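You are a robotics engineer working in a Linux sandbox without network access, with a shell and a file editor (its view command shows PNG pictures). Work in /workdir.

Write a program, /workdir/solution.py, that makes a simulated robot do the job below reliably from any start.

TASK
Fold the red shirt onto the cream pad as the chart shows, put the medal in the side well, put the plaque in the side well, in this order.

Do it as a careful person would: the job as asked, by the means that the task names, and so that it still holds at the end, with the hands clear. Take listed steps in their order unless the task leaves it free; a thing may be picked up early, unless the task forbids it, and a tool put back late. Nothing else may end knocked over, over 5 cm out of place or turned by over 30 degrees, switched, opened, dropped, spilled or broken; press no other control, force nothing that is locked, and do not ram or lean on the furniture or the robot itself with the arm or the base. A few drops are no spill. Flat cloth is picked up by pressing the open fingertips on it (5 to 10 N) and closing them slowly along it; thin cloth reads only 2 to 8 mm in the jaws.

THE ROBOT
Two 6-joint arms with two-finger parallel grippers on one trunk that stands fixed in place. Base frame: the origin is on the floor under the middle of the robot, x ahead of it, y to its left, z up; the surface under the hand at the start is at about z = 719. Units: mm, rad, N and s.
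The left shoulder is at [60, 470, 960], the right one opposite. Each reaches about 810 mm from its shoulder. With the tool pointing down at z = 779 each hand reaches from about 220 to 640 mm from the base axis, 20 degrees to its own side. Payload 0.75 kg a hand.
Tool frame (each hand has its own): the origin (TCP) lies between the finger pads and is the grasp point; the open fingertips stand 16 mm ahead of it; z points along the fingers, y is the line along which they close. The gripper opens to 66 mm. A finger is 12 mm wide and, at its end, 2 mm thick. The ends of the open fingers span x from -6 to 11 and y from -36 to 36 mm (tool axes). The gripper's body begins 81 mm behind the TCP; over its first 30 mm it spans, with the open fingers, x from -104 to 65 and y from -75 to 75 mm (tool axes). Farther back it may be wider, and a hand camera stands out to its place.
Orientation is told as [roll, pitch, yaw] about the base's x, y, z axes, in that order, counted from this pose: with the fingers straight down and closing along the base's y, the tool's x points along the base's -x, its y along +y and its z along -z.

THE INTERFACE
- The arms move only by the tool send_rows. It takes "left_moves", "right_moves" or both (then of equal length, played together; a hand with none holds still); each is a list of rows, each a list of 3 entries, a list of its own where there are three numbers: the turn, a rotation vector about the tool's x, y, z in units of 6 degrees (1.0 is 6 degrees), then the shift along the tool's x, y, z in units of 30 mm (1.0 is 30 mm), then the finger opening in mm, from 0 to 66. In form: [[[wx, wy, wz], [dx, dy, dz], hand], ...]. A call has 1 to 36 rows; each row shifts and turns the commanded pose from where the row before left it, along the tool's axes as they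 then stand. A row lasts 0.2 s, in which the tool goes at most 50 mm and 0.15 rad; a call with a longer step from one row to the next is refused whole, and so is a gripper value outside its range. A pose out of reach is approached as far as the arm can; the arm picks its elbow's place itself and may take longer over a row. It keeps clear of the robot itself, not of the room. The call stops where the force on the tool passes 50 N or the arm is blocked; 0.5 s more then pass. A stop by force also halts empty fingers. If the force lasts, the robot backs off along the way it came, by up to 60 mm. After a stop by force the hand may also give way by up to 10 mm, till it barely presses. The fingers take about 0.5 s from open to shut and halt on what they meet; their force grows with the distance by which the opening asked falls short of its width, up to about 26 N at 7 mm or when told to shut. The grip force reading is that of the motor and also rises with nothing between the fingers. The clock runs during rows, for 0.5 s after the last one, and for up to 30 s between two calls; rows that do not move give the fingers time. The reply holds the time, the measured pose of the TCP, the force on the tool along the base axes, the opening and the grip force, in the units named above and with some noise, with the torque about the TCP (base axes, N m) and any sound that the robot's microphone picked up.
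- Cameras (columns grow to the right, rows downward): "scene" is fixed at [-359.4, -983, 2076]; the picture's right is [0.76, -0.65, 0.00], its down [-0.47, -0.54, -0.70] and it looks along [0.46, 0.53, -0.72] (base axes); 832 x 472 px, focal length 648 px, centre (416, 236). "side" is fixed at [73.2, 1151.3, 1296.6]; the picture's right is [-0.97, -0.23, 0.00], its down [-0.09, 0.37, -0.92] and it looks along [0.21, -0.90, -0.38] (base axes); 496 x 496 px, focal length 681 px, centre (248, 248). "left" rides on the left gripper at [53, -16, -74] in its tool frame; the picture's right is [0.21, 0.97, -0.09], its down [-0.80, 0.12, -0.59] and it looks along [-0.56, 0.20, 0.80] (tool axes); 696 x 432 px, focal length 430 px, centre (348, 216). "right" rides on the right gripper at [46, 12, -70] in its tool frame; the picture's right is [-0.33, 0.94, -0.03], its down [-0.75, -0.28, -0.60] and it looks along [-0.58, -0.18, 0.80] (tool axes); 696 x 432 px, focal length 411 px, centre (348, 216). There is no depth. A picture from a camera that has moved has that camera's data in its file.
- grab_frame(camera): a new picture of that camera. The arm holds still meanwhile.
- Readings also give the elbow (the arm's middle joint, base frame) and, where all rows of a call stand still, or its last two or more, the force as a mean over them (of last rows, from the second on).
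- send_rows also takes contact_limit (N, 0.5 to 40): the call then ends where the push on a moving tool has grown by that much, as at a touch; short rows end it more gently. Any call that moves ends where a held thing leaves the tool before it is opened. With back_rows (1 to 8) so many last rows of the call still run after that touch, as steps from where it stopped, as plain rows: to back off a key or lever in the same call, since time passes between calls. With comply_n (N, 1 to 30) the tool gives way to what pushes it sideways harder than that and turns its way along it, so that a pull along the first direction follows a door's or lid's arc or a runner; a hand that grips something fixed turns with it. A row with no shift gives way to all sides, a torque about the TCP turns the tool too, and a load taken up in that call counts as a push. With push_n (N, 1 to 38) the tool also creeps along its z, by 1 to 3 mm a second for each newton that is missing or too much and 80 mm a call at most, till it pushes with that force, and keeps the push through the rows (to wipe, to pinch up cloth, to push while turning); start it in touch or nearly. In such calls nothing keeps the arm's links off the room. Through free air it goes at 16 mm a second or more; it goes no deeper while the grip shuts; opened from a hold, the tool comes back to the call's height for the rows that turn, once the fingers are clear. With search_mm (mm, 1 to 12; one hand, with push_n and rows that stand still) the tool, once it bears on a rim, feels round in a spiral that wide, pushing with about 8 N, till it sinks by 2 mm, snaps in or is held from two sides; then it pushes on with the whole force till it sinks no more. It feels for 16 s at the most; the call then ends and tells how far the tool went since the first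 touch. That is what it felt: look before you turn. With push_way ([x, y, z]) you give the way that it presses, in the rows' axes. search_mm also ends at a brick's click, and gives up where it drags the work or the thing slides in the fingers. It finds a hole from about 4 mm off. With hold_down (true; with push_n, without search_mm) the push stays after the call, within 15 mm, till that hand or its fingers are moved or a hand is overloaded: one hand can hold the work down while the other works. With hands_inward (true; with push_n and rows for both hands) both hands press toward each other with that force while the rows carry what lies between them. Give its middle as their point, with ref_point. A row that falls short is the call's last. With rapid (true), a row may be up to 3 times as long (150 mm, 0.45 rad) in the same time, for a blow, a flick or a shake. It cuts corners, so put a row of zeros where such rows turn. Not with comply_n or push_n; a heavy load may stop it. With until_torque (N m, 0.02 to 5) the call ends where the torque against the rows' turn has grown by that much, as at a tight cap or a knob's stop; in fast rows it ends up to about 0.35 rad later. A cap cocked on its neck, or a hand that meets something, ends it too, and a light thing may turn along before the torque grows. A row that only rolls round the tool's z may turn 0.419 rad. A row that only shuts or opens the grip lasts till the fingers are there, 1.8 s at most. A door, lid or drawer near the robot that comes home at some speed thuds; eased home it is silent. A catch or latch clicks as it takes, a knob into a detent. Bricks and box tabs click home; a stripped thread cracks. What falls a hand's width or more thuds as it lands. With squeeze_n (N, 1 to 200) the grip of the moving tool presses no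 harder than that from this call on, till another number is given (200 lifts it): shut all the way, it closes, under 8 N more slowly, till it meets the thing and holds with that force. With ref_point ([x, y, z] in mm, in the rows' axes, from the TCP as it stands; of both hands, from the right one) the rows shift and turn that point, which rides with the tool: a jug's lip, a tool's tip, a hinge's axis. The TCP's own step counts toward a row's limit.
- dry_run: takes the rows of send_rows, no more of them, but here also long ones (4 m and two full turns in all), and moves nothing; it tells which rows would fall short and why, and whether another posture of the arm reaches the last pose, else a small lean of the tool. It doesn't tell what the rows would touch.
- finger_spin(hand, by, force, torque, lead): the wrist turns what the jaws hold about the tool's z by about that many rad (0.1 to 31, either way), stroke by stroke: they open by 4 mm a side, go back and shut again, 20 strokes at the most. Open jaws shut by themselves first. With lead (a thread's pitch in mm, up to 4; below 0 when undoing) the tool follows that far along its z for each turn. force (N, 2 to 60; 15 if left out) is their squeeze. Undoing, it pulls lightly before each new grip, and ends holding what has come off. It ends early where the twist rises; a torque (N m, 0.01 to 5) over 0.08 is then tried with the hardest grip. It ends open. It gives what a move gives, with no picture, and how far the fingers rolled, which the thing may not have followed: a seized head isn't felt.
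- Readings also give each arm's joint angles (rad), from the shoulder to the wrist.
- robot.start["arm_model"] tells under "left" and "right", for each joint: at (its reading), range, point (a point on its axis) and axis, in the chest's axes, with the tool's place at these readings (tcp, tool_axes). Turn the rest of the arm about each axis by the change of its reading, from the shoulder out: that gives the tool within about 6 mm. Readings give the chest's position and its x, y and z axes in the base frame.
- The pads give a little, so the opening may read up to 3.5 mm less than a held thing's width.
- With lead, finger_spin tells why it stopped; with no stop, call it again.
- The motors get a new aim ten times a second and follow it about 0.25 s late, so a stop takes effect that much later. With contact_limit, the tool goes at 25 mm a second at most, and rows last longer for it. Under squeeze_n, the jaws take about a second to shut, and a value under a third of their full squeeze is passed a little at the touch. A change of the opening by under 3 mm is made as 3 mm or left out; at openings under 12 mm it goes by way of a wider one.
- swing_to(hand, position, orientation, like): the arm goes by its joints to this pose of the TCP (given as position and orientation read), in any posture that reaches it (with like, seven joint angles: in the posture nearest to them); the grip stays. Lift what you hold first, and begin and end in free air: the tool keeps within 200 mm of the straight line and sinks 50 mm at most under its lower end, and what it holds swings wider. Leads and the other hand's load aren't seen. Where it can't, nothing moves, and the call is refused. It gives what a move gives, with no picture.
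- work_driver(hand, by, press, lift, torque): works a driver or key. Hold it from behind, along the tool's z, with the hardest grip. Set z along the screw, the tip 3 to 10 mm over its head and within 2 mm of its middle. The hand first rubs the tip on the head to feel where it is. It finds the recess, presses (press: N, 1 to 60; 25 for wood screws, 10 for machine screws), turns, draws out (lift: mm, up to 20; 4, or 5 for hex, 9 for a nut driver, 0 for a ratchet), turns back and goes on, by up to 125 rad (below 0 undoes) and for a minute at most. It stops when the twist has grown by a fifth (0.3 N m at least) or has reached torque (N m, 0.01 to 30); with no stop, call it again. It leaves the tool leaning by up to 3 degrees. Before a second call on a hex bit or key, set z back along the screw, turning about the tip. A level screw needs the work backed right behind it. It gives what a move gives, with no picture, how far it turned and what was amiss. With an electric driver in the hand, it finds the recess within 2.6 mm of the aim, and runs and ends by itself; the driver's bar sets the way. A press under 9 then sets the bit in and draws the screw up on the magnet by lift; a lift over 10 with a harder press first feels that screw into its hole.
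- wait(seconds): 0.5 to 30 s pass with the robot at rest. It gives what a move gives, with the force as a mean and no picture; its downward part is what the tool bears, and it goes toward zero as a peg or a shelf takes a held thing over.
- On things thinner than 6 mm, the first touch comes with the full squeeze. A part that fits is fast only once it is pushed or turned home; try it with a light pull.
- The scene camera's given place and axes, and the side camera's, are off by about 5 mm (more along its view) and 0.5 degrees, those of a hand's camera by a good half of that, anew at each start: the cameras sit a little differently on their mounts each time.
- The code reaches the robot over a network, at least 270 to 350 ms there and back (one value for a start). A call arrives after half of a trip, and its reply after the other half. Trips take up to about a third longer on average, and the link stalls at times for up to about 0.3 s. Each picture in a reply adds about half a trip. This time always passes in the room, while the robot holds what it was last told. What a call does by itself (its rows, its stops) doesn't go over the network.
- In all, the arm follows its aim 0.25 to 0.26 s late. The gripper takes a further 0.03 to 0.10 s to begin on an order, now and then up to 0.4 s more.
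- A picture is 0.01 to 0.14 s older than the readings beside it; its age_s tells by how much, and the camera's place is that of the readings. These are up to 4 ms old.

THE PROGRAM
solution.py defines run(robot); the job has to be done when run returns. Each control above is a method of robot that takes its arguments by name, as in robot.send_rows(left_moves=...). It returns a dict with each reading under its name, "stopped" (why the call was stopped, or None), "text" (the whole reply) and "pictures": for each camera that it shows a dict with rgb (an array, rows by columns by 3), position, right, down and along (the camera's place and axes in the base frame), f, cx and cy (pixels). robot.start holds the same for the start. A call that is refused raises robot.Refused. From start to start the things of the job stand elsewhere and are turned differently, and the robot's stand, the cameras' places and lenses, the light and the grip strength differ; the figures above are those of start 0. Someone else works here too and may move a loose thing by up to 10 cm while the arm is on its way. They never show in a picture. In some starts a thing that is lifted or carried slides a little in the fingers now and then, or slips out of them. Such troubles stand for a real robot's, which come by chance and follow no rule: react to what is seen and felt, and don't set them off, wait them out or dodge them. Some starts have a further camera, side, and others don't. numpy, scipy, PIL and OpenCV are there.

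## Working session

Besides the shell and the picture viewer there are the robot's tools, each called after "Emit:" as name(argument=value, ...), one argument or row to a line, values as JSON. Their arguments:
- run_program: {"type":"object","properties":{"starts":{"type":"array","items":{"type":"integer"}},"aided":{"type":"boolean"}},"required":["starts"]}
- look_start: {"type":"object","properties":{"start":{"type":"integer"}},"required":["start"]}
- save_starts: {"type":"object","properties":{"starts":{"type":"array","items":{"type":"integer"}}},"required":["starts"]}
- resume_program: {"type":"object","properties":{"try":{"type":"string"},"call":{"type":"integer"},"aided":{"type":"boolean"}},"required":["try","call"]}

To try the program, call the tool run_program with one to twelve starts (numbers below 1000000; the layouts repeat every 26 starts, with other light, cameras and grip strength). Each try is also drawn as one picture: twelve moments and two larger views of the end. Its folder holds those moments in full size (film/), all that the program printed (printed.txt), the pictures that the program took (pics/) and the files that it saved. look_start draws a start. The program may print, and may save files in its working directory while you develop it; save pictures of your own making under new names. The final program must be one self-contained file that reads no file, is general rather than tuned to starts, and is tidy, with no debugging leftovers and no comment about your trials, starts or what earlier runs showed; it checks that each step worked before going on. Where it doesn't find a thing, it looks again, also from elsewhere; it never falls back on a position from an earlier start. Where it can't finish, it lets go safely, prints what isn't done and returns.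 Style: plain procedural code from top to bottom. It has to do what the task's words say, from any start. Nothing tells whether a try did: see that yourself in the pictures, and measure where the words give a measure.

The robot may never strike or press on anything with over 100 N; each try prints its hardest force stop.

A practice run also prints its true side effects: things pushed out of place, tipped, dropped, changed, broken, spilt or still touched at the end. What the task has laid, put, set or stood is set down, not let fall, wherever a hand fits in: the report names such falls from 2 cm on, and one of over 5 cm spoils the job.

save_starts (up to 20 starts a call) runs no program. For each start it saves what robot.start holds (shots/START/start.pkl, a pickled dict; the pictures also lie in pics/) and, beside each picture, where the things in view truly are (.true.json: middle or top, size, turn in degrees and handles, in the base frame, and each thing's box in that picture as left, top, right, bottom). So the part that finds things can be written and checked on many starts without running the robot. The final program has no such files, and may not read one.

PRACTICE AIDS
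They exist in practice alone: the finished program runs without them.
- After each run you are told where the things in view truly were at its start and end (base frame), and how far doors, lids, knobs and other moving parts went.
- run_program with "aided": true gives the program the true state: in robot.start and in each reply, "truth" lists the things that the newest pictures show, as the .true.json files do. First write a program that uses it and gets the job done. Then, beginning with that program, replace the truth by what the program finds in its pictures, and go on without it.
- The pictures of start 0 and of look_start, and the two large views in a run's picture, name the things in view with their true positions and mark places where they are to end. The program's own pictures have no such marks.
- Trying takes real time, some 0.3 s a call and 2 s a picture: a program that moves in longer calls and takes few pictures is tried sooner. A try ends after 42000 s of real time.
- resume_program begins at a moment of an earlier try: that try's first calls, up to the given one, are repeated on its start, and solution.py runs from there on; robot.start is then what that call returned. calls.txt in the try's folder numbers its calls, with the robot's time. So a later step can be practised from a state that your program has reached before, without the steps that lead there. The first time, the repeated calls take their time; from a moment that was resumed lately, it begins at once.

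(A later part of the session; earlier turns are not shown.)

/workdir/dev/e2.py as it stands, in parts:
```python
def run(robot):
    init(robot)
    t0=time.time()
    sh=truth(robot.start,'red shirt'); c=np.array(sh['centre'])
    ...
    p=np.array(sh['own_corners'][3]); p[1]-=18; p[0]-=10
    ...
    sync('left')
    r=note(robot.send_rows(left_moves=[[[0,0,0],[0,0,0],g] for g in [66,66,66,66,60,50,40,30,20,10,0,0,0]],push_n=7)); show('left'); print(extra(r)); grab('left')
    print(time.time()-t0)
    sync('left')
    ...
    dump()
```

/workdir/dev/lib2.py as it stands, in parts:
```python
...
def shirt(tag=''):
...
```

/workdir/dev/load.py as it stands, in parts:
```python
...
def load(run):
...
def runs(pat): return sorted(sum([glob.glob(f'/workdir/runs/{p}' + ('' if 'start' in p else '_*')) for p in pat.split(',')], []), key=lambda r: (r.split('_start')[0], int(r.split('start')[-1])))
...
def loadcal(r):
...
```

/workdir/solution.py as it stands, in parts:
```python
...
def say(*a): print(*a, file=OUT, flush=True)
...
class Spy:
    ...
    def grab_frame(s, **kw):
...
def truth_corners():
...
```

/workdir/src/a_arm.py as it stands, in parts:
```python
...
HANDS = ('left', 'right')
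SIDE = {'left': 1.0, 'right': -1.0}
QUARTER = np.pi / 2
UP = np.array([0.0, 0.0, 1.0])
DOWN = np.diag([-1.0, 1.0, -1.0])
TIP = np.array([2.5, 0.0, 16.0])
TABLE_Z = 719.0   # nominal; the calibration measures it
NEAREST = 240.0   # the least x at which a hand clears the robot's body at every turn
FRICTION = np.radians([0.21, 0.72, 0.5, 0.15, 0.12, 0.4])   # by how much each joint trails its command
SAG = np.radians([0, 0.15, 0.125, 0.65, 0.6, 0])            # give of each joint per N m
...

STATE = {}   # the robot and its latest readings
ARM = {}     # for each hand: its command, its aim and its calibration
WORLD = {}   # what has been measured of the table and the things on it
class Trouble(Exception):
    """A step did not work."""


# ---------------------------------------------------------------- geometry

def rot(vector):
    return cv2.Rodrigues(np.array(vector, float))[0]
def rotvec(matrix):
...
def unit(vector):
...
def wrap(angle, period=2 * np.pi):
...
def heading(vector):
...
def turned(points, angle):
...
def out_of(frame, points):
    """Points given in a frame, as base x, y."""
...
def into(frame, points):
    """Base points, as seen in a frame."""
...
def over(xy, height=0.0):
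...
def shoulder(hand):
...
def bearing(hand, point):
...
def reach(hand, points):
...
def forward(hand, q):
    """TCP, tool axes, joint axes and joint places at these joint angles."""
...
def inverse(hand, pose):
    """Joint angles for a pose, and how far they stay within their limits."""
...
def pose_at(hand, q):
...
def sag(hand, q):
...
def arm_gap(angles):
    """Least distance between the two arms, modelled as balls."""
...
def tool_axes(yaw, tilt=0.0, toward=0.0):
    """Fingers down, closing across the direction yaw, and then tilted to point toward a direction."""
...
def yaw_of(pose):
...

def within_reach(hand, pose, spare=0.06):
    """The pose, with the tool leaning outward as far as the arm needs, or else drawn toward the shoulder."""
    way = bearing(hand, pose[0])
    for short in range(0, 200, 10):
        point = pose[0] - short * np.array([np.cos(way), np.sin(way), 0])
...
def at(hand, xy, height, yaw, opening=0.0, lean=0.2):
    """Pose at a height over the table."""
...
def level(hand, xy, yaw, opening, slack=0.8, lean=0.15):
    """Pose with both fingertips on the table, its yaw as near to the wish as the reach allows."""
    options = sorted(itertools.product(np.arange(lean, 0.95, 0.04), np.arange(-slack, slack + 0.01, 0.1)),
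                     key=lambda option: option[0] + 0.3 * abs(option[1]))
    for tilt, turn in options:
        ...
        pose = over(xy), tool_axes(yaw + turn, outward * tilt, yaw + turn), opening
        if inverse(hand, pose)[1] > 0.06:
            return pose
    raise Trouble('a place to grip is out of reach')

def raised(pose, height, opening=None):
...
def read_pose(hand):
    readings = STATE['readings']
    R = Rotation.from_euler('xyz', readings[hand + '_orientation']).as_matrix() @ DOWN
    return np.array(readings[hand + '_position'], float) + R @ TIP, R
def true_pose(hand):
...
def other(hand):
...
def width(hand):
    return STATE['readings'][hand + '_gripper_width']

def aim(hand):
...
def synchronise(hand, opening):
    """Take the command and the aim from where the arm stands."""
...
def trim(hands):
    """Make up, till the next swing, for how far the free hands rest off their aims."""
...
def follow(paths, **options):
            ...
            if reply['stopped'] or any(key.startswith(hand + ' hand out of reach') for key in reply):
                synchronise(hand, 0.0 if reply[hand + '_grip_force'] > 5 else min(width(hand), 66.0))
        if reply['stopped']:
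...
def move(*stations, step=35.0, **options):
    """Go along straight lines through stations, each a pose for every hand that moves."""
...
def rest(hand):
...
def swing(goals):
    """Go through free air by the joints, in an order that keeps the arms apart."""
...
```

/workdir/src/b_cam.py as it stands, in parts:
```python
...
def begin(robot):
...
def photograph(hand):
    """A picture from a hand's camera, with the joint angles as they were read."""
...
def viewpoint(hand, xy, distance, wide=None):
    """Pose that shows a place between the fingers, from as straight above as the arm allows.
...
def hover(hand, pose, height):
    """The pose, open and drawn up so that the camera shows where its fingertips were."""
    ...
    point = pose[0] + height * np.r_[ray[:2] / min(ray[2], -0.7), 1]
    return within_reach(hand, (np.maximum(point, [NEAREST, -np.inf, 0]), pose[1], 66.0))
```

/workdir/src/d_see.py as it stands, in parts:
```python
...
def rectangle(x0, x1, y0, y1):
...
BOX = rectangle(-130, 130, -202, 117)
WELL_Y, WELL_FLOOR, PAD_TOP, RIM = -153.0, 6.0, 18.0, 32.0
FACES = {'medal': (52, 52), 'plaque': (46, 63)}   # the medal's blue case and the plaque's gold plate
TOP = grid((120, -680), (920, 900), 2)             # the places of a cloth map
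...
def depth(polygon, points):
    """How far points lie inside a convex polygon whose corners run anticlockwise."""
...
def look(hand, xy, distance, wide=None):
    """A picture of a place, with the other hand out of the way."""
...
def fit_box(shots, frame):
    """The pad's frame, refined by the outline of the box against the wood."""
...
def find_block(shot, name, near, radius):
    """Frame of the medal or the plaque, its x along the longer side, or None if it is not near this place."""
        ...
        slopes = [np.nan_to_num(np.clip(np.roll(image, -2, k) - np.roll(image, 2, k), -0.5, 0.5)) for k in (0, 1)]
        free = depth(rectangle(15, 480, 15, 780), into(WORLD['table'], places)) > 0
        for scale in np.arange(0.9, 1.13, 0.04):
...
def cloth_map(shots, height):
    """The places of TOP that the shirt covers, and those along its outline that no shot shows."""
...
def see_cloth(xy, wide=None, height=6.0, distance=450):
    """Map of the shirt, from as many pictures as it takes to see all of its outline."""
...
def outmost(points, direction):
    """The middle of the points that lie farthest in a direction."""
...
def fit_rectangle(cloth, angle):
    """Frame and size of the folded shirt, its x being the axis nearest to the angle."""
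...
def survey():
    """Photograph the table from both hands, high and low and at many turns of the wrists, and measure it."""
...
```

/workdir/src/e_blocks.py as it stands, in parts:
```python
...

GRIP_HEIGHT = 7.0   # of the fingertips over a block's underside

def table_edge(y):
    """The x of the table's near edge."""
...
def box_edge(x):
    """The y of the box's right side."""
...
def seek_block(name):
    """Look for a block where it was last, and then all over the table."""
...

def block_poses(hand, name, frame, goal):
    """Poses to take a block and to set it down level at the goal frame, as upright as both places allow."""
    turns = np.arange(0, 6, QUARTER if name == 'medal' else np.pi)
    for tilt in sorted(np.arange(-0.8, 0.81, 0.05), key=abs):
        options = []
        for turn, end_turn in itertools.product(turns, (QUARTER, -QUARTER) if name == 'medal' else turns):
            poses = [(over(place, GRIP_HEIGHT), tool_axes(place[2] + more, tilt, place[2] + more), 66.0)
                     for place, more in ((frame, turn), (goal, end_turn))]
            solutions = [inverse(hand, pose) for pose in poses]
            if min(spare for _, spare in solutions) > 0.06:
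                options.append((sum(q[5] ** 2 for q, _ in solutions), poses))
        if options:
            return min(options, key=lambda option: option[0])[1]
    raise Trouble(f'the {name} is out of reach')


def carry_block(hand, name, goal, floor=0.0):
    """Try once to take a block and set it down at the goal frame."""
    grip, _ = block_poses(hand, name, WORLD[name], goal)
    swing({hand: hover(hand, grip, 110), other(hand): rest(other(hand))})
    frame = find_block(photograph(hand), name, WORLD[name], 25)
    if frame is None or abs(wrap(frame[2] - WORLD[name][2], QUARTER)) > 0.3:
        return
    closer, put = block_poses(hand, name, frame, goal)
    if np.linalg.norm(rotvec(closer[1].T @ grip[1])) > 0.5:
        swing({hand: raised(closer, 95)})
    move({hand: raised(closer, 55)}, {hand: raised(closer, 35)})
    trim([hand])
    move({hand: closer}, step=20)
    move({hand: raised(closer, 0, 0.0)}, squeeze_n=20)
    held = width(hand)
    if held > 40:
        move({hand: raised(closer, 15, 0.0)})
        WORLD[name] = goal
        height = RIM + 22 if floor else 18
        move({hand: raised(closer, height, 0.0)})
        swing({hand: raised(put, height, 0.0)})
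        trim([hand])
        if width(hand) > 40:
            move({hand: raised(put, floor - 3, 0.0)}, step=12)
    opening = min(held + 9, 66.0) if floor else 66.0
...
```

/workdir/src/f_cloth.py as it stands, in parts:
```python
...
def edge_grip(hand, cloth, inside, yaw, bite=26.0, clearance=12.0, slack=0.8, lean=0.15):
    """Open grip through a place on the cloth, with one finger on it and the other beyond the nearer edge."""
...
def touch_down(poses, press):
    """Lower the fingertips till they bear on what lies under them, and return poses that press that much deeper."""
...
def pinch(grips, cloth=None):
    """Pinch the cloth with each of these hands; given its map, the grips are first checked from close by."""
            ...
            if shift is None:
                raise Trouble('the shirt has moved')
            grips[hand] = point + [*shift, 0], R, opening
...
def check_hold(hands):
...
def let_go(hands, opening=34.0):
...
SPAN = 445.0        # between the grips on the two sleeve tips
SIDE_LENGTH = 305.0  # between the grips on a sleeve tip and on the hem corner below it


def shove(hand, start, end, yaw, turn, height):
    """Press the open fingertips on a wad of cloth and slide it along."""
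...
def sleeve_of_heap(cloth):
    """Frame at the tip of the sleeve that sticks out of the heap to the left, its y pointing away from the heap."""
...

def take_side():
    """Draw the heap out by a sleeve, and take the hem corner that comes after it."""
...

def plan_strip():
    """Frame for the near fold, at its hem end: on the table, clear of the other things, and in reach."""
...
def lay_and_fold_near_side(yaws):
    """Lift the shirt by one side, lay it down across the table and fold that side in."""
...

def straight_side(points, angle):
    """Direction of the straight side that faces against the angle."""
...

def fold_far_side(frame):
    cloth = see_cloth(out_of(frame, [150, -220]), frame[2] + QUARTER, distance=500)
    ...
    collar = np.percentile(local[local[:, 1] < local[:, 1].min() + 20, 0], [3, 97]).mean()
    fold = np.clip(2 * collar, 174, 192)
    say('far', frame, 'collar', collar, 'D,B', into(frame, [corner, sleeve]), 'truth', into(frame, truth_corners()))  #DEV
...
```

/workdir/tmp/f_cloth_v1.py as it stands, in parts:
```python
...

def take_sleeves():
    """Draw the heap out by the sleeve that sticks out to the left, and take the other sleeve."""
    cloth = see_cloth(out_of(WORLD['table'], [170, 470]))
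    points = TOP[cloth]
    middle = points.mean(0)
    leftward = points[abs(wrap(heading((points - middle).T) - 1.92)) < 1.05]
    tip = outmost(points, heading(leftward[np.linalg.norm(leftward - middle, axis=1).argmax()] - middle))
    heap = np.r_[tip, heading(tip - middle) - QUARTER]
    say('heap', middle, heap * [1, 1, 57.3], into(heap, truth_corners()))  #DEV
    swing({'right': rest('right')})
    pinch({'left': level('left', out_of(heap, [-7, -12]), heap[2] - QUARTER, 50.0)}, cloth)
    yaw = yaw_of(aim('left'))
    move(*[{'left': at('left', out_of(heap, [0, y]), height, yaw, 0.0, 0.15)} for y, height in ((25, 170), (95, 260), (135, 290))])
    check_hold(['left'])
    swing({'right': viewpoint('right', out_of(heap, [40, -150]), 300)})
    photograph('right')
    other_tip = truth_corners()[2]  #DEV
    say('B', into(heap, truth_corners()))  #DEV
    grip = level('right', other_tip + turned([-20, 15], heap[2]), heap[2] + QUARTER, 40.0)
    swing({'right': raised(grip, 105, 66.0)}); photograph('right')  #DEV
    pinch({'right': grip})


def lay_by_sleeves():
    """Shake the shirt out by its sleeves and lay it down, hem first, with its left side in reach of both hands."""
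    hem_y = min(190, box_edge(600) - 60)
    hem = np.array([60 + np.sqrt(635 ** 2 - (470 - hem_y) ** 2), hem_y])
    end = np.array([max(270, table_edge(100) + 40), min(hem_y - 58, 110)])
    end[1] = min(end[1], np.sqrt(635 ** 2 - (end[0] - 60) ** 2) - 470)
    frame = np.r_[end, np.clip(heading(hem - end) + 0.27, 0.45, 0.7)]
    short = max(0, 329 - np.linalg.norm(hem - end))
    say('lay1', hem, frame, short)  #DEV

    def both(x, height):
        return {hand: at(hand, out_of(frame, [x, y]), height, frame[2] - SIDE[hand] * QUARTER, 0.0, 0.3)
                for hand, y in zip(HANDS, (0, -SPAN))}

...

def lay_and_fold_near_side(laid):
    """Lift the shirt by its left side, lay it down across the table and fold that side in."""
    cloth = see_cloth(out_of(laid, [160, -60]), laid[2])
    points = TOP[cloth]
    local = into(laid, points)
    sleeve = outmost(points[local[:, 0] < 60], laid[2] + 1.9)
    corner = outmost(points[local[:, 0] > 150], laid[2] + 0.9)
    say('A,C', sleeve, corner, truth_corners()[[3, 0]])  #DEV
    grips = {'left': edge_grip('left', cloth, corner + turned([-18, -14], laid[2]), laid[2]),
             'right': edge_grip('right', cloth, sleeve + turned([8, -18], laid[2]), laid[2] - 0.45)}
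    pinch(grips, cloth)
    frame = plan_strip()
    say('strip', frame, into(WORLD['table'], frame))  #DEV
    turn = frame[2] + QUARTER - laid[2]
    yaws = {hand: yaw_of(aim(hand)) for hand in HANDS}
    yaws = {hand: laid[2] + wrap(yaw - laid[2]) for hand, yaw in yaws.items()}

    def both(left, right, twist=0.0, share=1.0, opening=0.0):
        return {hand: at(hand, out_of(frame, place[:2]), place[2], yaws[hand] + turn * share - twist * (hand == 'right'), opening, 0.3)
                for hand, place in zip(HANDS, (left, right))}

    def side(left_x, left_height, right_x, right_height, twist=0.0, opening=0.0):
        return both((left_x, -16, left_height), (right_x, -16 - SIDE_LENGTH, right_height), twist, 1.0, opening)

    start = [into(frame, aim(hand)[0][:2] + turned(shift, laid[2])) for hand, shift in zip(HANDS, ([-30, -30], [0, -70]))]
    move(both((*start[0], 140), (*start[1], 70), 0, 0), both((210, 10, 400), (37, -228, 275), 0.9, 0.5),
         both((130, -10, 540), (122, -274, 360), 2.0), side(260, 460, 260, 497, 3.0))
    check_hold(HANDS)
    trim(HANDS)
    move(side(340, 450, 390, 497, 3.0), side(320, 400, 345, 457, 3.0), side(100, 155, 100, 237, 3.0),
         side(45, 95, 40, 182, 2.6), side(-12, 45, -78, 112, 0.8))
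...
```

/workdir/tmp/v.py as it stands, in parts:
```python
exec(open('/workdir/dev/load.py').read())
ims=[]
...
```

View /workdir/tmp/m.png

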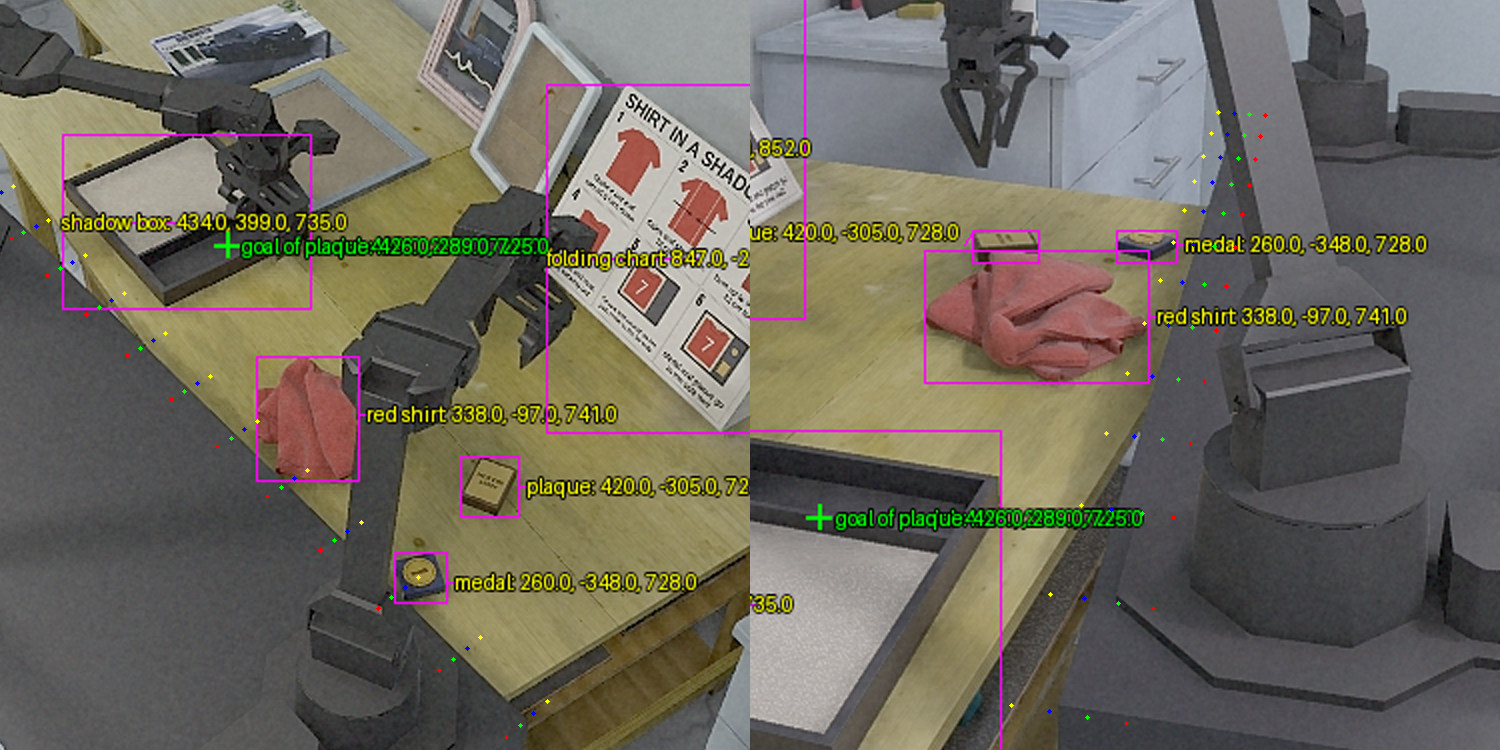

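```bash
cd /workdir; cp src/f_cloth.py tmp/f_cloth_v2.py; python3 - <<'E'
import re
p='src/a_arm.py'; s=open(p).read()
s=s.replace("""NEAREST = 240.0   # the least x at which a hand clears the robot's body at every turn
""","""DECK = np.array([170.0, 835.0])   # x and z of the front edge of the deck that the arms stand on
""")
s=s.replace("""
STATE = {} ""","""HAND_CORNERS = np.array([[x, side * y, z] for x, y, z in ((0, 40, 0), (22, 75, -97), (-25, 75, -97), (65, 35, -80),
                                                          (-106, 25, -105)) for side in (1, -1)], float)

STATE = {} """)
s=s.replace('''    """A step did not work."""
''','''    """A step did not work."""


class Moved(Trouble):
    """A thing is no longer where it was seen."""
''')
s=s.replace('''def within_reach(hand, pose, spare=0.06):
    """The pose, with the tool leaning outward as far as the arm needs, or else drawn toward the shoulder."""
    way = bearing(hand, pose[0])
''','''def deck_gap(pose):
    return ((pose[0] + HAND_CORNERS @ pose[1].T)[:, ::2] - DECK).max(1).min()


def feasible(hand, pose):
    return inverse(hand, pose)[1] > 0.06 and deck_gap(pose) > 15


def within_reach(hand, pose, spare=0.06):
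    """The pose, with the tool leaning as far as the deck and the arm need, or else drawn toward the shoulder."""
    way = bearing(hand, pose[0])
    for _ in range(30):
        if deck_gap(pose) > 250 * spare:
            break
        pose = pose[0], rot([0, 0.025, 0]) @ pose[1], pose[2]
''')
s=s.replace('''    options = sorted(itertools.product(np.arange(lean, 0.95, 0.04), np.arange(-slack, slack + 0.01, 0.1)),
                     key=lambda option: option[0] + 0.3 * abs(option[1]))''','''    options = sorted(itertools.product(np.arange(-0.6, 0.95, 0.04), np.arange(-slack, slack + 0.01, 0.1)),
                     key=lambda option: abs(option[0] - lean) + 0.3 * abs(option[1]))''')
s=s.replace("""        if inverse(hand, pose)[1] > 0.06:
            return pose
    raise Trouble('a place to grip""","""        if feasible(hand, pose):
            return pose
    raise Trouble('a place to grip""")
open(p,'w').write(s)
p='src/b_cam.py'; s=open(p).read()
s=s.replace("[NEAREST, -np.inf, 0]","[DECK[0] + 60, -np.inf, 0]")
open(p,'w').write(s)

p='src/e_blocks.py'; s=open(p).read()
s=s[:s.index('def block_poses')].replace("GRIP_HEIGHT = 7.0","GRIP_HEIGHT = 6.0")+'''def block_poses(hand, name, frame, goal):
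    """Poses to take a block and to set it down level at the goal frame, as upright as both places allow."""
    turns = np.arange(0, 6, QUARTER if name == 'medal' else np.pi)
    for tilt in sorted(np.arange(-0.8, 0.81, 0.05), key=abs):
        options = []
        for turn, end_turn in itertools.product(turns, (QUARTER, -QUARTER) if name == 'medal' else turns):
            poses = [(over(place, GRIP_HEIGHT), tool_axes(place[2] + more, tilt, place[2] + more), 66.0)
                     for place, more in ((frame, turn), (goal, end_turn))]
            if all(feasible(hand, pose) for pose in poses):
                options.append((sum(inverse(hand, pose)[0][5] ** 2 for pose in poses), poses))
        if options:
            return min(options, key=lambda option: option[0])[1]
    raise Trouble(f'the {name} is out of reach')


def carry_block(hand, name, goal):
    """Try once to take a block and set it down at the goal frame. It is carried low, so that it cannot fall far."""
    grip, _ = block_poses(hand, name, WORLD[name], goal)
    swing({hand: hover(hand, grip, 110), other(hand): rest(other(hand))})
    frame = find_block(photograph(hand), name, WORLD[name], 25)
    if frame is None or abs(wrap(frame[2] - WORLD[name][2], QUARTER)) > 0.3:
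        return
    take, put = block_poses(hand, name, frame, goal)
    take, put = raised(take, WELL_FLOOR * in_well(frame)), raised(put, WELL_FLOOR * in_well(goal), 0.0)
    if np.linalg.norm(rotvec(take[1].T @ grip[1])) > 0.5:
        swing({hand: raised(take, 95)})
    move({hand: raised(take, 55)}, {hand: raised(take, 35)})
    trim([hand])
    held = 66.0
    try:
        move({hand: take}, step=20)
        move({hand: raised(take, 0, 0.0)}, squeeze_n=20)
        held = width(hand)
        if held > 40:
            ends = [inverse(hand, pose)[0] for pose in (take, put)]
            shares = np.linspace(0, 1, 4 + int(max(np.linalg.norm(put[0] - take[0]) / 25, abs(ends[1] - ends[0]).max() / 0.2)))
            points = [take[0] + (put[0] - take[0]) * share for share in shares]
            lifts = np.interp(depth(BOX, into(WORLD['pad'], points)), [-125, -75], [14, RIM + 10])
            move(*[{hand: (over(point, GRIP_HEIGHT + lift), pose_at(hand, ends[0] + (ends[1] - ends[0]) * share)[1], 0.0)}
                   for point, lift, share in zip(points, lifts, shares)])
            trim([hand])
            move({hand: raised(put, -3)}, step=12)
    except Trouble as trouble:
        print(f'Carrying the {name}: {trouble}')
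    WORLD[name] = np.r_[true_pose(hand)[0][:2], goal[2]]
    move({hand: raised(aim(hand), 0, min(held + 8, 66.0) if in_well(WORLD[name]) else 66.0)}, squeeze_n=200)
    move({hand: raised(aim(hand), 100)})


def park_blocks():
    """Set the medal and the plaque at the end of the table, to make room for the shirt."""
    table = WORLD['table']
    first = max(55, (270 - out_of(table, [0, 52])[0]) / np.cos(table[2]))
    for k, name in enumerate(FACES):
        goal = np.r_[out_of(table, [first + 105 * k, 52]), table[2] + QUARTER * (name == 'medal')]
        for _ in range(4):
            if into(table, seek_block(name))[1] < 85:
                break
            carry_block('right', name, goal)


def in_well(xy):
    return bool(np.all(abs(into(WORLD['pad'], xy) - [0, WELL_Y]) < [100, 20]))


def see_box():
    """Measure anew where the box stands."""
    shots = [look('left', out_of(WORLD['pad'], [0, y]), 480, WORLD['pad'][2]) for y in (-130, 30)]
    WORLD['pad'] = fit_box(shots, WORLD['pad'])


def put_in_well(name, along):
    """Bring a block into the left hand's reach, and then into the well."""
    for _ in range(8):
        frame = seek_block(name)
        if in_well(frame):
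            return
        if reach('left', frame) > 650:
            goal = np.array([max(table_edge(20) + 70, 300), 20, -0.5])
            carry_block('right', name, goal)
        else:
            see_box()
            carry_block('left', name, np.r_[out_of(WORLD['pad'], [along, WELL_Y]), WORLD['pad'][2]])
    raise Trouble(f'the {name} could not be put in the well')
'''
open(p,'w').write(s)
p='src/d_see.py'; s=open(p).read()
s=s.replace("free = depth(rectangle(15, 480, 15, 780), into(WORLD['table'], places)) > 0","free = depth(rectangle(15, 480, 15, 1100), into(WORLD['table'], places)) > 0")
open(p,'w').write(s)

v1=open('tmp/f_cloth_v1.py').read(); v2=open('tmp/f_cloth_v2.py').read()
def fn(s,name):
    i=s.index('def '+name+'('); j=s.find('\n\n\n',i); return s[i:j if j>0 else None].rstrip('\n')+'\n\n\n'
s=v2[:v2.index('def take_side')]+'''def take_sleeves():
    """Draw the heap out by the sleeve that sticks out to the left, and take the other sleeve."""
    cloth = see_cloth(out_of(WORLD['table'], [170, 470]))
    heap, middle = sleeve_of_heap(cloth)
    say('heap', middle, heap * [1, 1, 57.3], into(heap, truth_corners()).round().tolist())  #DEV

    def stretch(shift):
        return max(reach('left', heap[:2] + shift), reach('right', out_of(heap, OTHER_SLEEVE) + shift))

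    shift = min(turned([[0, y] for y in range(-300, 301, 10)], WORLD['table'][2]), key=stretch)
    if stretch(0) > max(610, stretch(shift) + 25):
        shove('left' if middle[1] + shift[1] / 2 > -20 else 'right', middle, middle + shift, heap[2], 0.2 - heap[2], 14.0)
        cloth = see_cloth(middle + shift)
        heap, middle = sleeve_of_heap(cloth)
        say('heap', middle, heap * [1, 1, 57.3], into(heap, truth_corners()).round().tolist())  #DEV
    cuff = np.r_[heap[:2], heap[2] + 0.53]
    near = into(cuff, TOP[cloth])
    inside = out_of(cuff, [-14, near[np.linalg.norm(near, axis=1) < 35, 1].max() - 8])
    swing({'right': rest('right')})
    pinch({'left': edge_grip('left', cloth, inside, cuff[2] - QUARTER, 22.0, 10.0, 0.2, 0.0)}, cloth)
    yaw = yaw_of(aim('left'))
    move(*[{'left': at('left', out_of(heap, [0, y]), height, yaw, 0.0, 0.15)} for y, height in ((25, 170), (95, 260), (135, 290))])
    check_hold(['left'])
    tip = out_of(heap, OTHER_SLEEVE)
    for distance in (330, 240):
        swing({'right': viewpoint('right', tip, distance)})
        cloth = cloth_map([photograph('right')], 4.0)[0]
        points = TOP[cloth & (np.linalg.norm(TOP - tip, axis=-1) < 80)]
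        if len(points) < 100:
            raise Trouble('the second sleeve is not seen')
        tip = outmost(points, heap[2] - 0.7)
        say('B', into(heap, tip), into(heap, truth_corners()).round().tolist())  #DEV
    pinch({'right': edge_grip('right', cloth, tip + turned([-16, 16], heap[2]), heap[2] + QUARTER)})


'''+fn(v1,'lay_by_sleeves')+'''def see_spread(laid):
    """Map of the spread shirt, the tips of its left and right sleeves, and its left hem corner."""
    cloth = see_cloth(out_of(laid, [160, -60]), laid[2])
    points = TOP[cloth]
    along = into(laid, points)[:, 0]
    if (along < 70).sum() < 100 or (along > 150).sum() < 2000:
        raise Trouble('the shirt does not lie spread')
    return (cloth, outmost(points[along < 70], laid[2] + 1.9), outmost(points[along < 70], laid[2] - 1.9),
            outmost(points[along > 150], laid[2] + 0.9))


def turn_back_collar(laid):
    """The part above the sleeve tips has fallen on the back: take it by the shoulders and turn it out."""
    cloth, left, right, _ = see_spread(laid)
    frame = np.r_[(left + right) / 2, heading(left - right) - QUARTER]
    say('flap', into(frame, truth_corners()).round().tolist())  #DEV
    pinch({hand: level(hand, out_of(frame, [52, 100 * SIDE[hand]]), frame[2] - SIDE[hand] * QUARTER, 32.0, 0.8, 0.4)
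           for hand in HANDS})
    yaws = {hand: yaw_of(aim(hand)) for hand in HANDS}

    def both(x, height, opening=0.0):
        return {hand: at(hand, out_of(frame, [x, 98 * SIDE[hand]]), height, yaws[hand], opening, 0.4) for hand in HANDS}

    move(both(44, 43), both(13, 61), both(-33, 61), both(-64, 43), both(-76, 14))
    check_hold(HANDS)
    move(both(-76, 14, 26.0), both(-76, 14, 26.0), both(-96, 24, 26.0), both(-96, 100, 26.0))


'''+fn(v2,'plan_strip')+'''def lay_and_fold_near_side(laid):
    """Lift the shirt by its left side, lay it down across the table and fold that side in."""
    cloth, sleeve, _, corner = see_spread(laid)
    say('A,C', sleeve, corner, truth_corners()[[3, 0]].tolist())  #DEV
    pinch({'left': edge_grip('left', cloth, corner + turned([-18, -14], laid[2]), laid[2]),
           'right': edge_grip('right', cloth, sleeve + turned([8, -18], laid[2]), laid[2] - 0.45)}, cloth)
    frame = plan_strip()
    say('strip', frame, into(WORLD['table'], frame))  #DEV
    turn = frame[2] + QUARTER - laid[2]
    yaws = {hand: laid[2] + wrap(yaw_of(aim(hand)) - laid[2]) for hand in HANDS}

    def both(left, right, share=1.0, opening=0.0):
        return {hand: at(hand, out_of(frame, place[:2]), place[2], yaws[hand] + turn * share, opening, 0.3)
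                for hand, place in zip(HANDS, (left, right))}

    def side(left_x, left_height, right_x, right_height, opening=0.0):
        return both((left_x, -16, left_height), (right_x, -16 - SIDE_LENGTH, right_height), 1.0, opening)

    start = [into(frame, aim(hand)[0][:2] + turned([0, inward], laid[2])) for hand, inward in zip(HANDS, (-30, -70))]
    move(both((*start[0], 70), (*start[1], 140), 0), both((270, 20, 270), (108, -240, 350), 0.5), side(260, 420, 260, 505))
    check_hold(HANDS)
    trim(HANDS)
    move(side(380, 410, 390, 497), side(340, 370, 345, 457), side(45, 100, 40, 187), side(-20, 52, -78, 118))
    check_hold(HANDS)
    move(side(-4, 42, -45, 90), side(22, 40, 15, 86), side(44, 30, 72, 60), side(58, 17, 112, 29), side(62, 11, 120, 13),
         side(62, 11, 120, 13, 20.0), side(64, 18, 135, 13, 20.0), side(66, 35, 160, 16, 20.0), side(66, 90, 160, 90, 20.0))
    return frame


'''+fn(v2,'straight_side')+fn(v2,'fold_far_side').replace("174, 192","172, 184")
s=s.replace("SIDE_LENGTH = 305.0  # between the grips on a sleeve tip and on the hem corner below it\n","SIDE_LENGTH = 305.0  # between the grips on a sleeve tip and on the hem corner below it\nOTHER_SLEEVE = (60, -155)   # roughly where the second sleeve comes to lie, from where the first one was taken\n")
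open('src/f_cloth.py','w').write(s.rstrip('\n')+'\n')
E
cat > src/g_pack.py <<'E'


def see_folded(frame, height=14.0):
    """Map, frame and size of the folded shirt."""
    cloth = see_cloth(frame[:2], frame[2], height)
    return cloth, *fit_rectangle(cloth, frame[2])


def plan_half_fold(size):
    """Frame for the strip with its hem away from the robot: on the table, clear of the box, and in both hands' reach."""
    options = []
    for frame in itertools.product(np.arange(440, 640, 10), np.arange(-60, 90, 10), np.arange(-0.1, 0.7, 0.05)):
        frame = np.array(frame)
        corners = out_of(frame, rectangle(-1, 1, -1, 1) * size / 2)
        press, left, right, left_end, right_end = out_of(frame, [[40, 0], [-190, 75], [-190, -75], [10, 78], [10, -78]])
        faults = [*(8 - into(WORLD['table'], corners)[:, 0]), *(corners[:, 1] + 25 - box_edge(corners[:, 0])),
                  275 - left[0], 275 - right[0], (reach('left', press) - 650) / 2, (reach('left', left_end) - 620) / 2,
                  (reach('right', right_end) - 620) / 2]
        options.append((np.sum(np.maximum(faults, 0) ** 2) + (25 * (frame[2] - 0.15)) ** 2 + (frame[1] / 20) ** 2, frame))
    return min(options, key=lambda option: option[0])[1]


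def turn_strip(strip):
    """Press two fingertips on the strip and slide it round till its collar is near the robot."""
    cloth, strip, size = see_folded(strip)
    goal = plan_half_fold(size)
    say('turn', strip, size, goal, into(strip, truth_corners()).round().tolist())  #DEV
    spots = {'left': [80 if reach('left', out_of(goal, [80, 0])) < 670 else 40, 0], 'right': [-135, 0]}

    def both(share, heights):
        frame = strip + (goal - strip) * share
        corners = out_of(frame, rectangle(-1, 1, -1, 1) * size / 2)
        if 0 < share < 1:
            frame[0] += max(-into(WORLD['table'], corners)[:, 0].min(), 0)
            frame[1] -= max(np.max(corners[:, 1] + 20 - box_edge(corners[:, 0])), 0)
        return {hand: at(hand, out_of(frame, spots[hand]), heights[hand], frame[2] - 0.83 + 0.7 * SIDE[hand]) for hand in HANDS}

    swing(both(0, dict.fromkeys(HANDS, 100)))
    pressed = touch_down(both(0, dict.fromkeys(HANDS, 4)), 3.0)
    move(*[both(share, {hand: pressed[hand][0][2] - WORLD['z'] for hand in HANDS}) for share in np.linspace(0, 1, 8)])
    move({hand: raised(aim(hand), 90) for hand in HANDS})
    return goal


def fold_in_half(strip):
    """Take the strip by its shoulders and lay the collar on the hem, which brings the chest on top."""
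    cloth, strip, size = see_folded(strip, 10.0)
    say('half', strip, size, into(strip, truth_corners()).round().tolist())  #DEV
    apart = max(size[1] / 2 - 22, 72)
    grips = {hand: edge_grip(hand, cloth, out_of(strip, [28 - size[0] / 2, apart * SIDE[hand]]),
                             strip[2] - SIDE[hand] * QUARTER, 33.0, 13.0, 0.3, 0.36) for hand in HANDS}
    pinch(grips, cloth)
    start = into(strip, [aim(hand)[0] for hand in HANDS])[:, 0].mean()

    def both(x, height, opening=0.0):
        return {hand: at(hand, out_of(strip, [x, (apart + 4) * SIDE[hand]]), height, strip[2] - SIDE[hand] * QUARTER, opening, 0.36)
                for hand in HANDS}

    hem = next(x for x in np.arange(size[0] / 2 - 70, -300, -5)
               if max(reach(hand, out_of(strip, [x, apart * SIDE[hand]])) for hand in HANDS) < 645)
    hem = max(hem, start + 185)
    back = start + hem - size[0] / 2
    move(both(start, 70), both(back + 108, 150), both(back + 166, 185), both(back + 256, 185))
    check_hold(HANDS)
    STATE['robot'].grab_frame(camera='scene'); photograph('left'); photograph('right')  #DEV
    say('hem', hem, 'start', start, into(strip, truth_corners()).round().tolist())  #DEV
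    trim(HANDS)
    move(both(hem - 110, 165), both(hem - 65, 125), both(hem - 35, 75), both(hem - 22, 45), both(hem - 8, 22))
    check_hold(HANDS)
    move(both(hem - 8, 22, 22.0), both(hem + 2, 22, 22.0), both(hem + 27, 24, 22.0), both(hem + 27, 100, 22.0))
    return np.r_[out_of(strip, [hem - 108, 0]), strip[2]]


def tow_onto_pad(packet):
    """Lift the folded shirt by its left edge and draw it over the well onto the pad."""
    see_box()
    pad = WORLD['pad']
    cloth, packet, size = see_folded(packet, 18.0)
    say('packet', packet, size, into(packet, truth_corners()).round().tolist())  #DEV
    swing({'right': rest('right')})
    if VARIANT():
        grip = edge_grip('left', cloth, out_of(packet, [0, size[1] / 2 - 20]), packet[2], 45.0, 15.0, 0.4, 0.0)
    else:
        grip = edge_grip('left', cloth, out_of(packet, [20 - size[0] / 2, size[1] / 2 - 30]), packet[2] - QUARTER - 0.3, 50.0, 12.0, 0.4, 0.0)
    pinch({'left': grip}, cloth)
    held, yaw = into(packet, aim('left')[0]), yaw_of(aim('left')) - packet[2]
    way = out_of(pad, held - unit(held) * (230 if VARIANT() else 150))
    end = out_of(pad, held)
    move({'left': at('left', aim('left')[0], 70, yaw + packet[2], 0.0, 0.1)}, {'left': at('left', way, 80, yaw + pad[2], 0.0, 0.1)}, step=20)
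    STATE['robot'].grab_frame(camera='scene')  #DEV
    check_hold(['left'])
    move({'left': at('left', (way + 3 * end) / 4, 65, yaw + pad[2], 0.0, 0.1)}, {'left': at('left', end, PAD_TOP + 14, yaw + pad[2], 0.0, 0.1)}, step=20)
    check_hold(['left'])
    let_go(['left'])


def centre_on_pad():
    """Slide the shirt on the pad till it lies square and in the middle."""
    for _ in range(3):
        pad = WORLD['pad']
        cloth, packet, size = see_folded(pad, PAD_TOP + 16)
        say('onpad', into(pad, packet), np.degrees(packet[2] - pad[2]), size, into(pad, truth_corners()).round().tolist())  #DEV
        if np.linalg.norm(packet[:2] - pad[:2]) < 9 and abs(packet[2] - pad[2]) < 0.06:
            return
        shove('left', packet[:2], pad[:2], packet[2], pad[2] - packet[2], PAD_TOP + 10)
E
cat > tmp/main.py <<'E'


def VARIANT(): return int(STATE['robot'].start['left_position'][0] * 10) % 2
def attempt(step, *arguments):
    for _ in range(2):
        try:
            return step(*arguments)
        except Moved:
            say('MOVED')
    return step(*arguments)


def run(robot):
    begin(robot); survey(); park_blocks(); say('variant', VARIANT())
    attempt(take_sleeves)
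    laid = lay_by_sleeves()
    attempt(turn_back_collar, laid)
    frame = attempt(lay_and_fold_near_side, laid)
    for step in (fold_far_side, turn_strip, fold_in_half, tow_onto_pad):
        frame = attempt(step, frame)
    centre_on_pad()
    put_in_well('medal', 50); put_in_well('plaque', -45)
E
sed -i "s/raise Trouble('the shirt has moved')/raise Moved('the shirt has moved')/" src/f_cloth.py; cat dev/build.sh; sh dev/build.sh tmp/main.py; python3 -m pyflakes solution.py 2>&1 | head; grep -n "REFUSED" -B3 runs/042_start24/out.txt | cut -c1-200 | head -5
```

```text
cd /workdir; cat $(ls src/*.py | grep -v z_run) ${1:-src/z_run.py} dev/hooks.py > solution.py; python3 -m py_compile solution.py && python3 -m pyflakes solution.py 2>/dev/null; wc -l solution.py
1299 solution.py
python3.13: No module named pyflakes
80-#76 t128 r429 take_side/pinch/touch_down/move | l [330 -53   8] e[ 3 -8 11] F[-3  6  9] w40.2 
81-#77 t130 r451 take_side/pinch | l [329 -52   9] e[ 3 -7  7] F[ 4 -5  1] w4.3 
82-strip [354.64 144.03  -0.11] [ 16. 630.] {'left': np.float64(-1.570796326794897), 'right': np.float64(-0.28920367320510376)}
83:REFUSED row 1 steps farther than a row can; nothing moved
```

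```bash
cd /workdir; ls runs | sed 's/_.*//' | uniq -c | tail -8; ls runs/03[6-9]*/cal.pkl | head -20; cat dev/lay.py | head -20; python3 - <<'E'
import json
J=json.load(open('/workdir/shots/0/pics/000_scene.true.json'))
print(json.dumps(J)[:2500])
E
```

```text
      1 035
      1 036
      1 037
      1 038
     12 039
      6 040
      6 041
      6 042
runs/039_start0/cal.pkl
runs/039_start1/cal.pkl
runs/039_start10/cal.pkl
runs/039_start17/cal.pkl
runs/039_start2/cal.pkl
runs/039_start20/cal.pkl
runs/039_start22/cal.pkl
runs/039_start24/cal.pkl
runs/039_start25/cal.pkl
runs/039_start3/cal.pkl
runs/039_start5/cal.pkl
runs/039_start7/cal.pkl
import sys; sys.path.insert(0,'/workdir/dev')
from vis import *
np.set_printoptions(precision=0,suppress=True)
ims=[]
for s in range(26):
    T=truths(s); z=(T.get('plaque') or T['medal'])['foot_top_z'][0]
    f=lambda n:(np.array((T[n].get('centre') or T[n].get('top'))[:2]+[T[n].get('yaw',0)]).astype(int).tolist()) if n in T else None
    print(s,'z',z,'box',f('shadow box'),'well',f('side well'),'heap',f('red shirt')[:2],'medal',f('medal'),'plaque',f('plaque'),'chart',f('folding chart'))
    st=pickle.load(open(f'/workdir/shots/{s}/start.pkl','rb'))
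    im=ortho(st['pictures']['scene'],z,100,1000,-800,850,4.6)[:,:,::-1].copy(); im=(255*(im/255.)**.7).astype(np.uint8)
    for y in(470,-470): cv2.circle(im,(int((850-y)/4.6),int(940/4.6)),int(710/4.6),(255,255,0),1)
    cv2.putText(im,str(s),(4,18),0,0.6,(0,255,255),2); ims.append(im)
while len(ims)%5: ims.append(0*im)
cv2.imwrite('/workdir/tmp/m.png',np.vstack([np.hstack(ims[i:i+5]) for i in range(0,len(ims),5)]))
{"time_s": 0.0, "things": [{"name": "red shirt", "centre": [338.0, -97.0, 741.0], "corners": [[446.0, -73.0, 729.0], [290.0, 23.0, 724.0], [226.0, -107.0, 734.0], [335.0, -192.0, 735.0]], "top_z": 784.0, "own_corners": [[286.0, -117.0, 722.0], [342.0, -92.0, 721.0], [366.0, -161.0, 720.0], [302.0, 21.0, 721.0]], "lies_open": 0.22, "neck": [386.0, -65.0, 721.0], "box": [353, 253, 404, 315]}, {"name": "medal", "centre": [260.0, -348.0, 728.0], "size": [53.0, 53.0, 18.0], "yaw": -116.0, "tilt": 0, "foot_top_z": [719.0, 737.0], "box": [422, 351, 448, 376]}, {"name": "side well", "top": [426.0, 289.0, 725.0], "size": [76.0, 238.0], "yaw": -94.0}, {"name": "plaque", "centre": [420.0, -305.0, 728.0], "size": [53.0, 71.0, 18.0], "yaw": 114.0, "tilt": 0, "foot_top_z": [719.0, 737.0], "box": [455, 303, 484, 333]}, {"name": "shadow box", "centre": [434.0, 399.0, 735.0], "size": [319.0, 260.0, 32.0], "yaw": -94.0, "tilt": 0, "foot_top_z": [719.0, 751.0], "box": [256, 142, 380, 229]}, {"name": "folding chart", "centre": [847.0, -248.0, 852.0], "size": [420.0, 193.0, 265.0], "yaw": -98.0, "tilt": 0, "foot_top_z": [719.0, 984.0], "box": [498, 117, 649, 291]}]}
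```

```bash
cd /workdir; cat > dev/mock.py <<'E'
# kinematic mock: checks code paths, reach, arm gap, deck gap on the surveyed layouts
exec(open('/workdir/dev/load.py').read())
import traceback
VERB='-v' in sys.argv
def say(*a):
    if VERB: print('   ',*a)
def truth_corners(): return np.zeros((5,2))
def shirt_truth(): return ''
exec(open('/workdir/tmp/main.py').read())
M={}
def names(): return [f.name for f in traceback.extract_stack()]
def top_stage(): return [n for n in names() if n not in ('<module>','run','attempt','do_job')][0]
def note(k,v):
    key=(top_stage(),k); M['worst'][key]=min(M['worst'].get(key,1e9),v)
class Robot:
    class Refused(Exception): pass
    def __init__(s):
        s.p={h:(rest(h)[0]-rest(h)[1]@TIP,rest(h)[1]) for h in HANDS}; s.w={h:66 for h in HANDS}; s.start=s.read()
    def read(s):
        r=dict(stopped=None,t=0)
        for h in HANDS:
            q=inverse(h,(s.p[h][0]+s.p[h][1]@TIP,s.p[h][1]))[0]; tcp,R=forward(h,q+sag(h,q))[:2]
            tcp=tcp+UP*max(WORLD['z']+2-(tcp+R@TIP)[2],0)
            r.update({h+'_position':tcp,h+'_orientation':Rotation.from_matrix(R@DOWN).as_euler('xyz'),h+'_gripper_width':max(s.w[h],52 if 'carry_block' in names() else 3),h+'_grip_force':0,h+'_force':[0,0,0]})
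        return r
    def grab_frame(s,**k): pass
    def send_rows(s,rapid=False,**k):
        n=len(k.get('left_moves') or k.get('right_moves')); M['rows']+=n; M['calls']+=1
        for i in range(n):
            for h in HANDS:
                if h+'_moves' in k:
                    w,d,g=k[h+'_moves'][i]; f=3 if rapid else 1
                    if np.linalg.norm(d)*30>50*f or np.linalg.norm(w)*.1047>.15*f or not 0<=g<=66: raise s.Refused('row %d %s %s %s'%(i,h,w,d))
                    p,R=s.p[h]; s.p[h]=p+R@np.array(d)*30,R@rot(np.radians(6)*np.array(w)); s.w[h]=g
            P={h:(s.p[h][0]+s.p[h][1]@TIP,s.p[h][1]) for h in HANDS}
            note('gap',arm_gap({h:inverse(h,P[h])[0] for h in HANDS})-12); note('deck',min(deck_gap(P[h]) for h in HANDS))
        return s.read()
wr0=within_reach
def within_reach(hand,pose,spare=.06):
    r=wr0(hand,pose,spare); note('short '+hand,4-np.linalg.norm(r[0]-pose[0])); return r
def begin(robot):
    STATE.update(robot=robot,readings=robot.start)
    for h in HANDS: ARM[h]['error']=np.zeros(12); synchronise(h,66.)
def survey(): pass
def photograph(hand): return dict(hand=hand)
def cloth_shift(*a): return np.zeros(2)
def fit_box(s,f): return f
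def poly(frame,pts):
    m=np.zeros(TOP.shape[:2],np.uint8); cv2.fillPoly(m,[np.round((out_of(np.array(frame),pts)-TOP[0,0])/2)[:,::-1].astype(np.int32)],1); return m>0
def wrapfn(n,after):
    f=globals()[n]
    def g(*a,**k):
        r=f(*a,**k); after(r,*a); return r
    g.__code__=g.__code__.replace(co_name='attempt'); globals()[n]=g
def shoved(r,hand,a,b,*_): M['heap'][:2]+=b-a
wrapfn('shove',shoved)
for n in ('lay_by_sleeves','lay_and_fold_near_side','fold_far_side','turn_strip','fold_in_half'): wrapfn(n,lambda r,*a: M.update(frame=r))
def cloth_map(shots,height):
    st=top_stage()
    if st in('take_sleeves',):
        c=poly(M['heap'],[[0,0],[-60,-35],[-100,-120],[-30,-205],[40,-205],[105,-120],[45,-50]] if 'see_cloth' in names() else [[62,-158],[-25,-152],[-80,0],[70,0]])
    elif st in('turn_back_collar','lay_and_fold_near_side','lay_by_sleeves'):
        top=[] if st=='turn_back_collar' and not M.get('turned') else [[-53,-356],[-92,-275],[-92,-170],[-53,-90]]
        M['turned']=st!='lay_by_sleeves'
        c=poly(M['frame'],[[0,18],[85,-28],[78,-70],[325,-72],[325,-372],[78,-375],[85,-417],[0,-463]]+top)
    elif st=='fold_far_side': c=poly(M['frame'],[[0,0],[236,0],[238,-252],[280,-245],[328,-330],[220,-383],[142,-422],[38,-422],[0,-404]])
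    elif st in('turn_strip','fold_in_half'): c=poly(M['frame'],rectangle(-208,208,-93,93))
    elif st=='tow_onto_pad': c=poly(M['frame'],rectangle(-108,108,-95,95))
    else: c=poly(WORLD['pad']+[12,5,.1]*np.array(M.pop('off',0)),rectangle(-108,108,-95,95))
    return c,c&False
def find_block(shot,name,near,radius): return WORLD[name]
for r in runs(sys.argv[1] if len(sys.argv)>1 and sys.argv[1]!='-v' else '039'):
    L=loadcal(r); T=L['truth']; sh=T['red shirt']; A=np.array(sh['own_corners'][3][:2]); M.clear()
    M.update(worst={},rows=0,calls=0,off=1,heap=np.r_[A,heading(A-sh['centre'][:2])-QUARTER+.08])
    for n in FACES: t=T[n]; WORLD[n]=np.r_[t['centre'][:2],np.radians(t['yaw'])+QUARTER*(t['size'][0]<t['size'][1])]
    def VARIANT(): return L['start']%2
    try: run(Robot())
    except Exception: print(traceback.format_exc()[-900:])
    print(L['start'],'calls',M['calls'],'rows',M['rows'],{' '.join(k):int(v) for k,v in M['worst'].items() if v<0},flush=True)
E
time python3 dev/mock.py
```

```text
0 calls 137 rows 856 {'fold_in_half gap': -34}
1 calls 138 rows 862 {'fold_in_half gap': -33}
2 calls 138 rows 872 {'fold_in_half gap': -32}
3 calls 148 rows 880 {'turn_back_collar gap': -9, 'fold_in_half gap': -34}
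5 calls 148 rows 905 {'fold_in_half gap': -32}
7 calls 148 rows 915 {'fold_in_half gap': -33}
10 calls 145 rows 941 {'fold_in_half gap': -32}
17 calls 144 rows 933 {'lay_by_sleeves short right': -25, 'fold_in_half gap': -32}
20 calls 150 rows 923 {'fold_in_half gap': -33}
22 calls 138 rows 851 {'turn_back_collar gap': -9, 'fold_in_half gap': -34}
Traceback (most recent call last):
  File "/workdir/dev/mock.py", line 77, in <module>
    try: run(Robot())
         ~~~^^^^^^^^^
  File "<string>", line 22, in run
  File "/workdir/src/e_blocks.py", line 111, in put_in_well
    carry_block('right', name, goal)
    ~~~~~~~~~~~^^^^^^^^^^^^^^^^^^^^^
  File "/workdir/src/e_blocks.py", line 49, in carry_block
    grip, _ = block_poses(hand, name, WORLD[name], goal)
              ~~~~~~~~~~~^^^^^^^^^^^^^^^^^^^^^^^^^^^^^^^
  File "/workdir/src/e_blocks.py", line 44, in block_poses
    raise Trouble(f'the {name} is out of reach')
Trouble: the plaque is out of reach

24 calls 131 rows 800 {'lay_by_sleeves short right': -66, 'fold_in_half gap': -33}
25 calls 137 rows 855 {'fold_in_half gap': -34}
real	0m30.591s
user	0m30.709s
sys	0m0.088s
```

```bash
cd /workdir; sed -i 's/goal = np.array(\[max(table_edge(20) + 70, 300), 20, -0.5\])/goal = np.array([max(table_edge(0) + 65, 300), 0, 0])/' src/e_blocks.py; sed -i 's/0\.3, 0\.36)/0.3, 0.44)/; s/opening, 0\.36)/opening, 0.44)/' src/g_pack.py; python3 dev/mock.py 039_start24,039_start17,039_start3; sh dev/build.sh tmp/main.py
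```

```text
3 calls 147 rows 876 {'turn_back_collar gap': -9, 'fold_in_half gap': -23}
17 calls 144 rows 932 {'lay_by_sleeves short right': -25, 'fold_in_half gap': -21}
24 calls 151 rows 912 {'lay_by_sleeves short right': -66, 'fold_in_half gap': -21}
1299 solution.py
```

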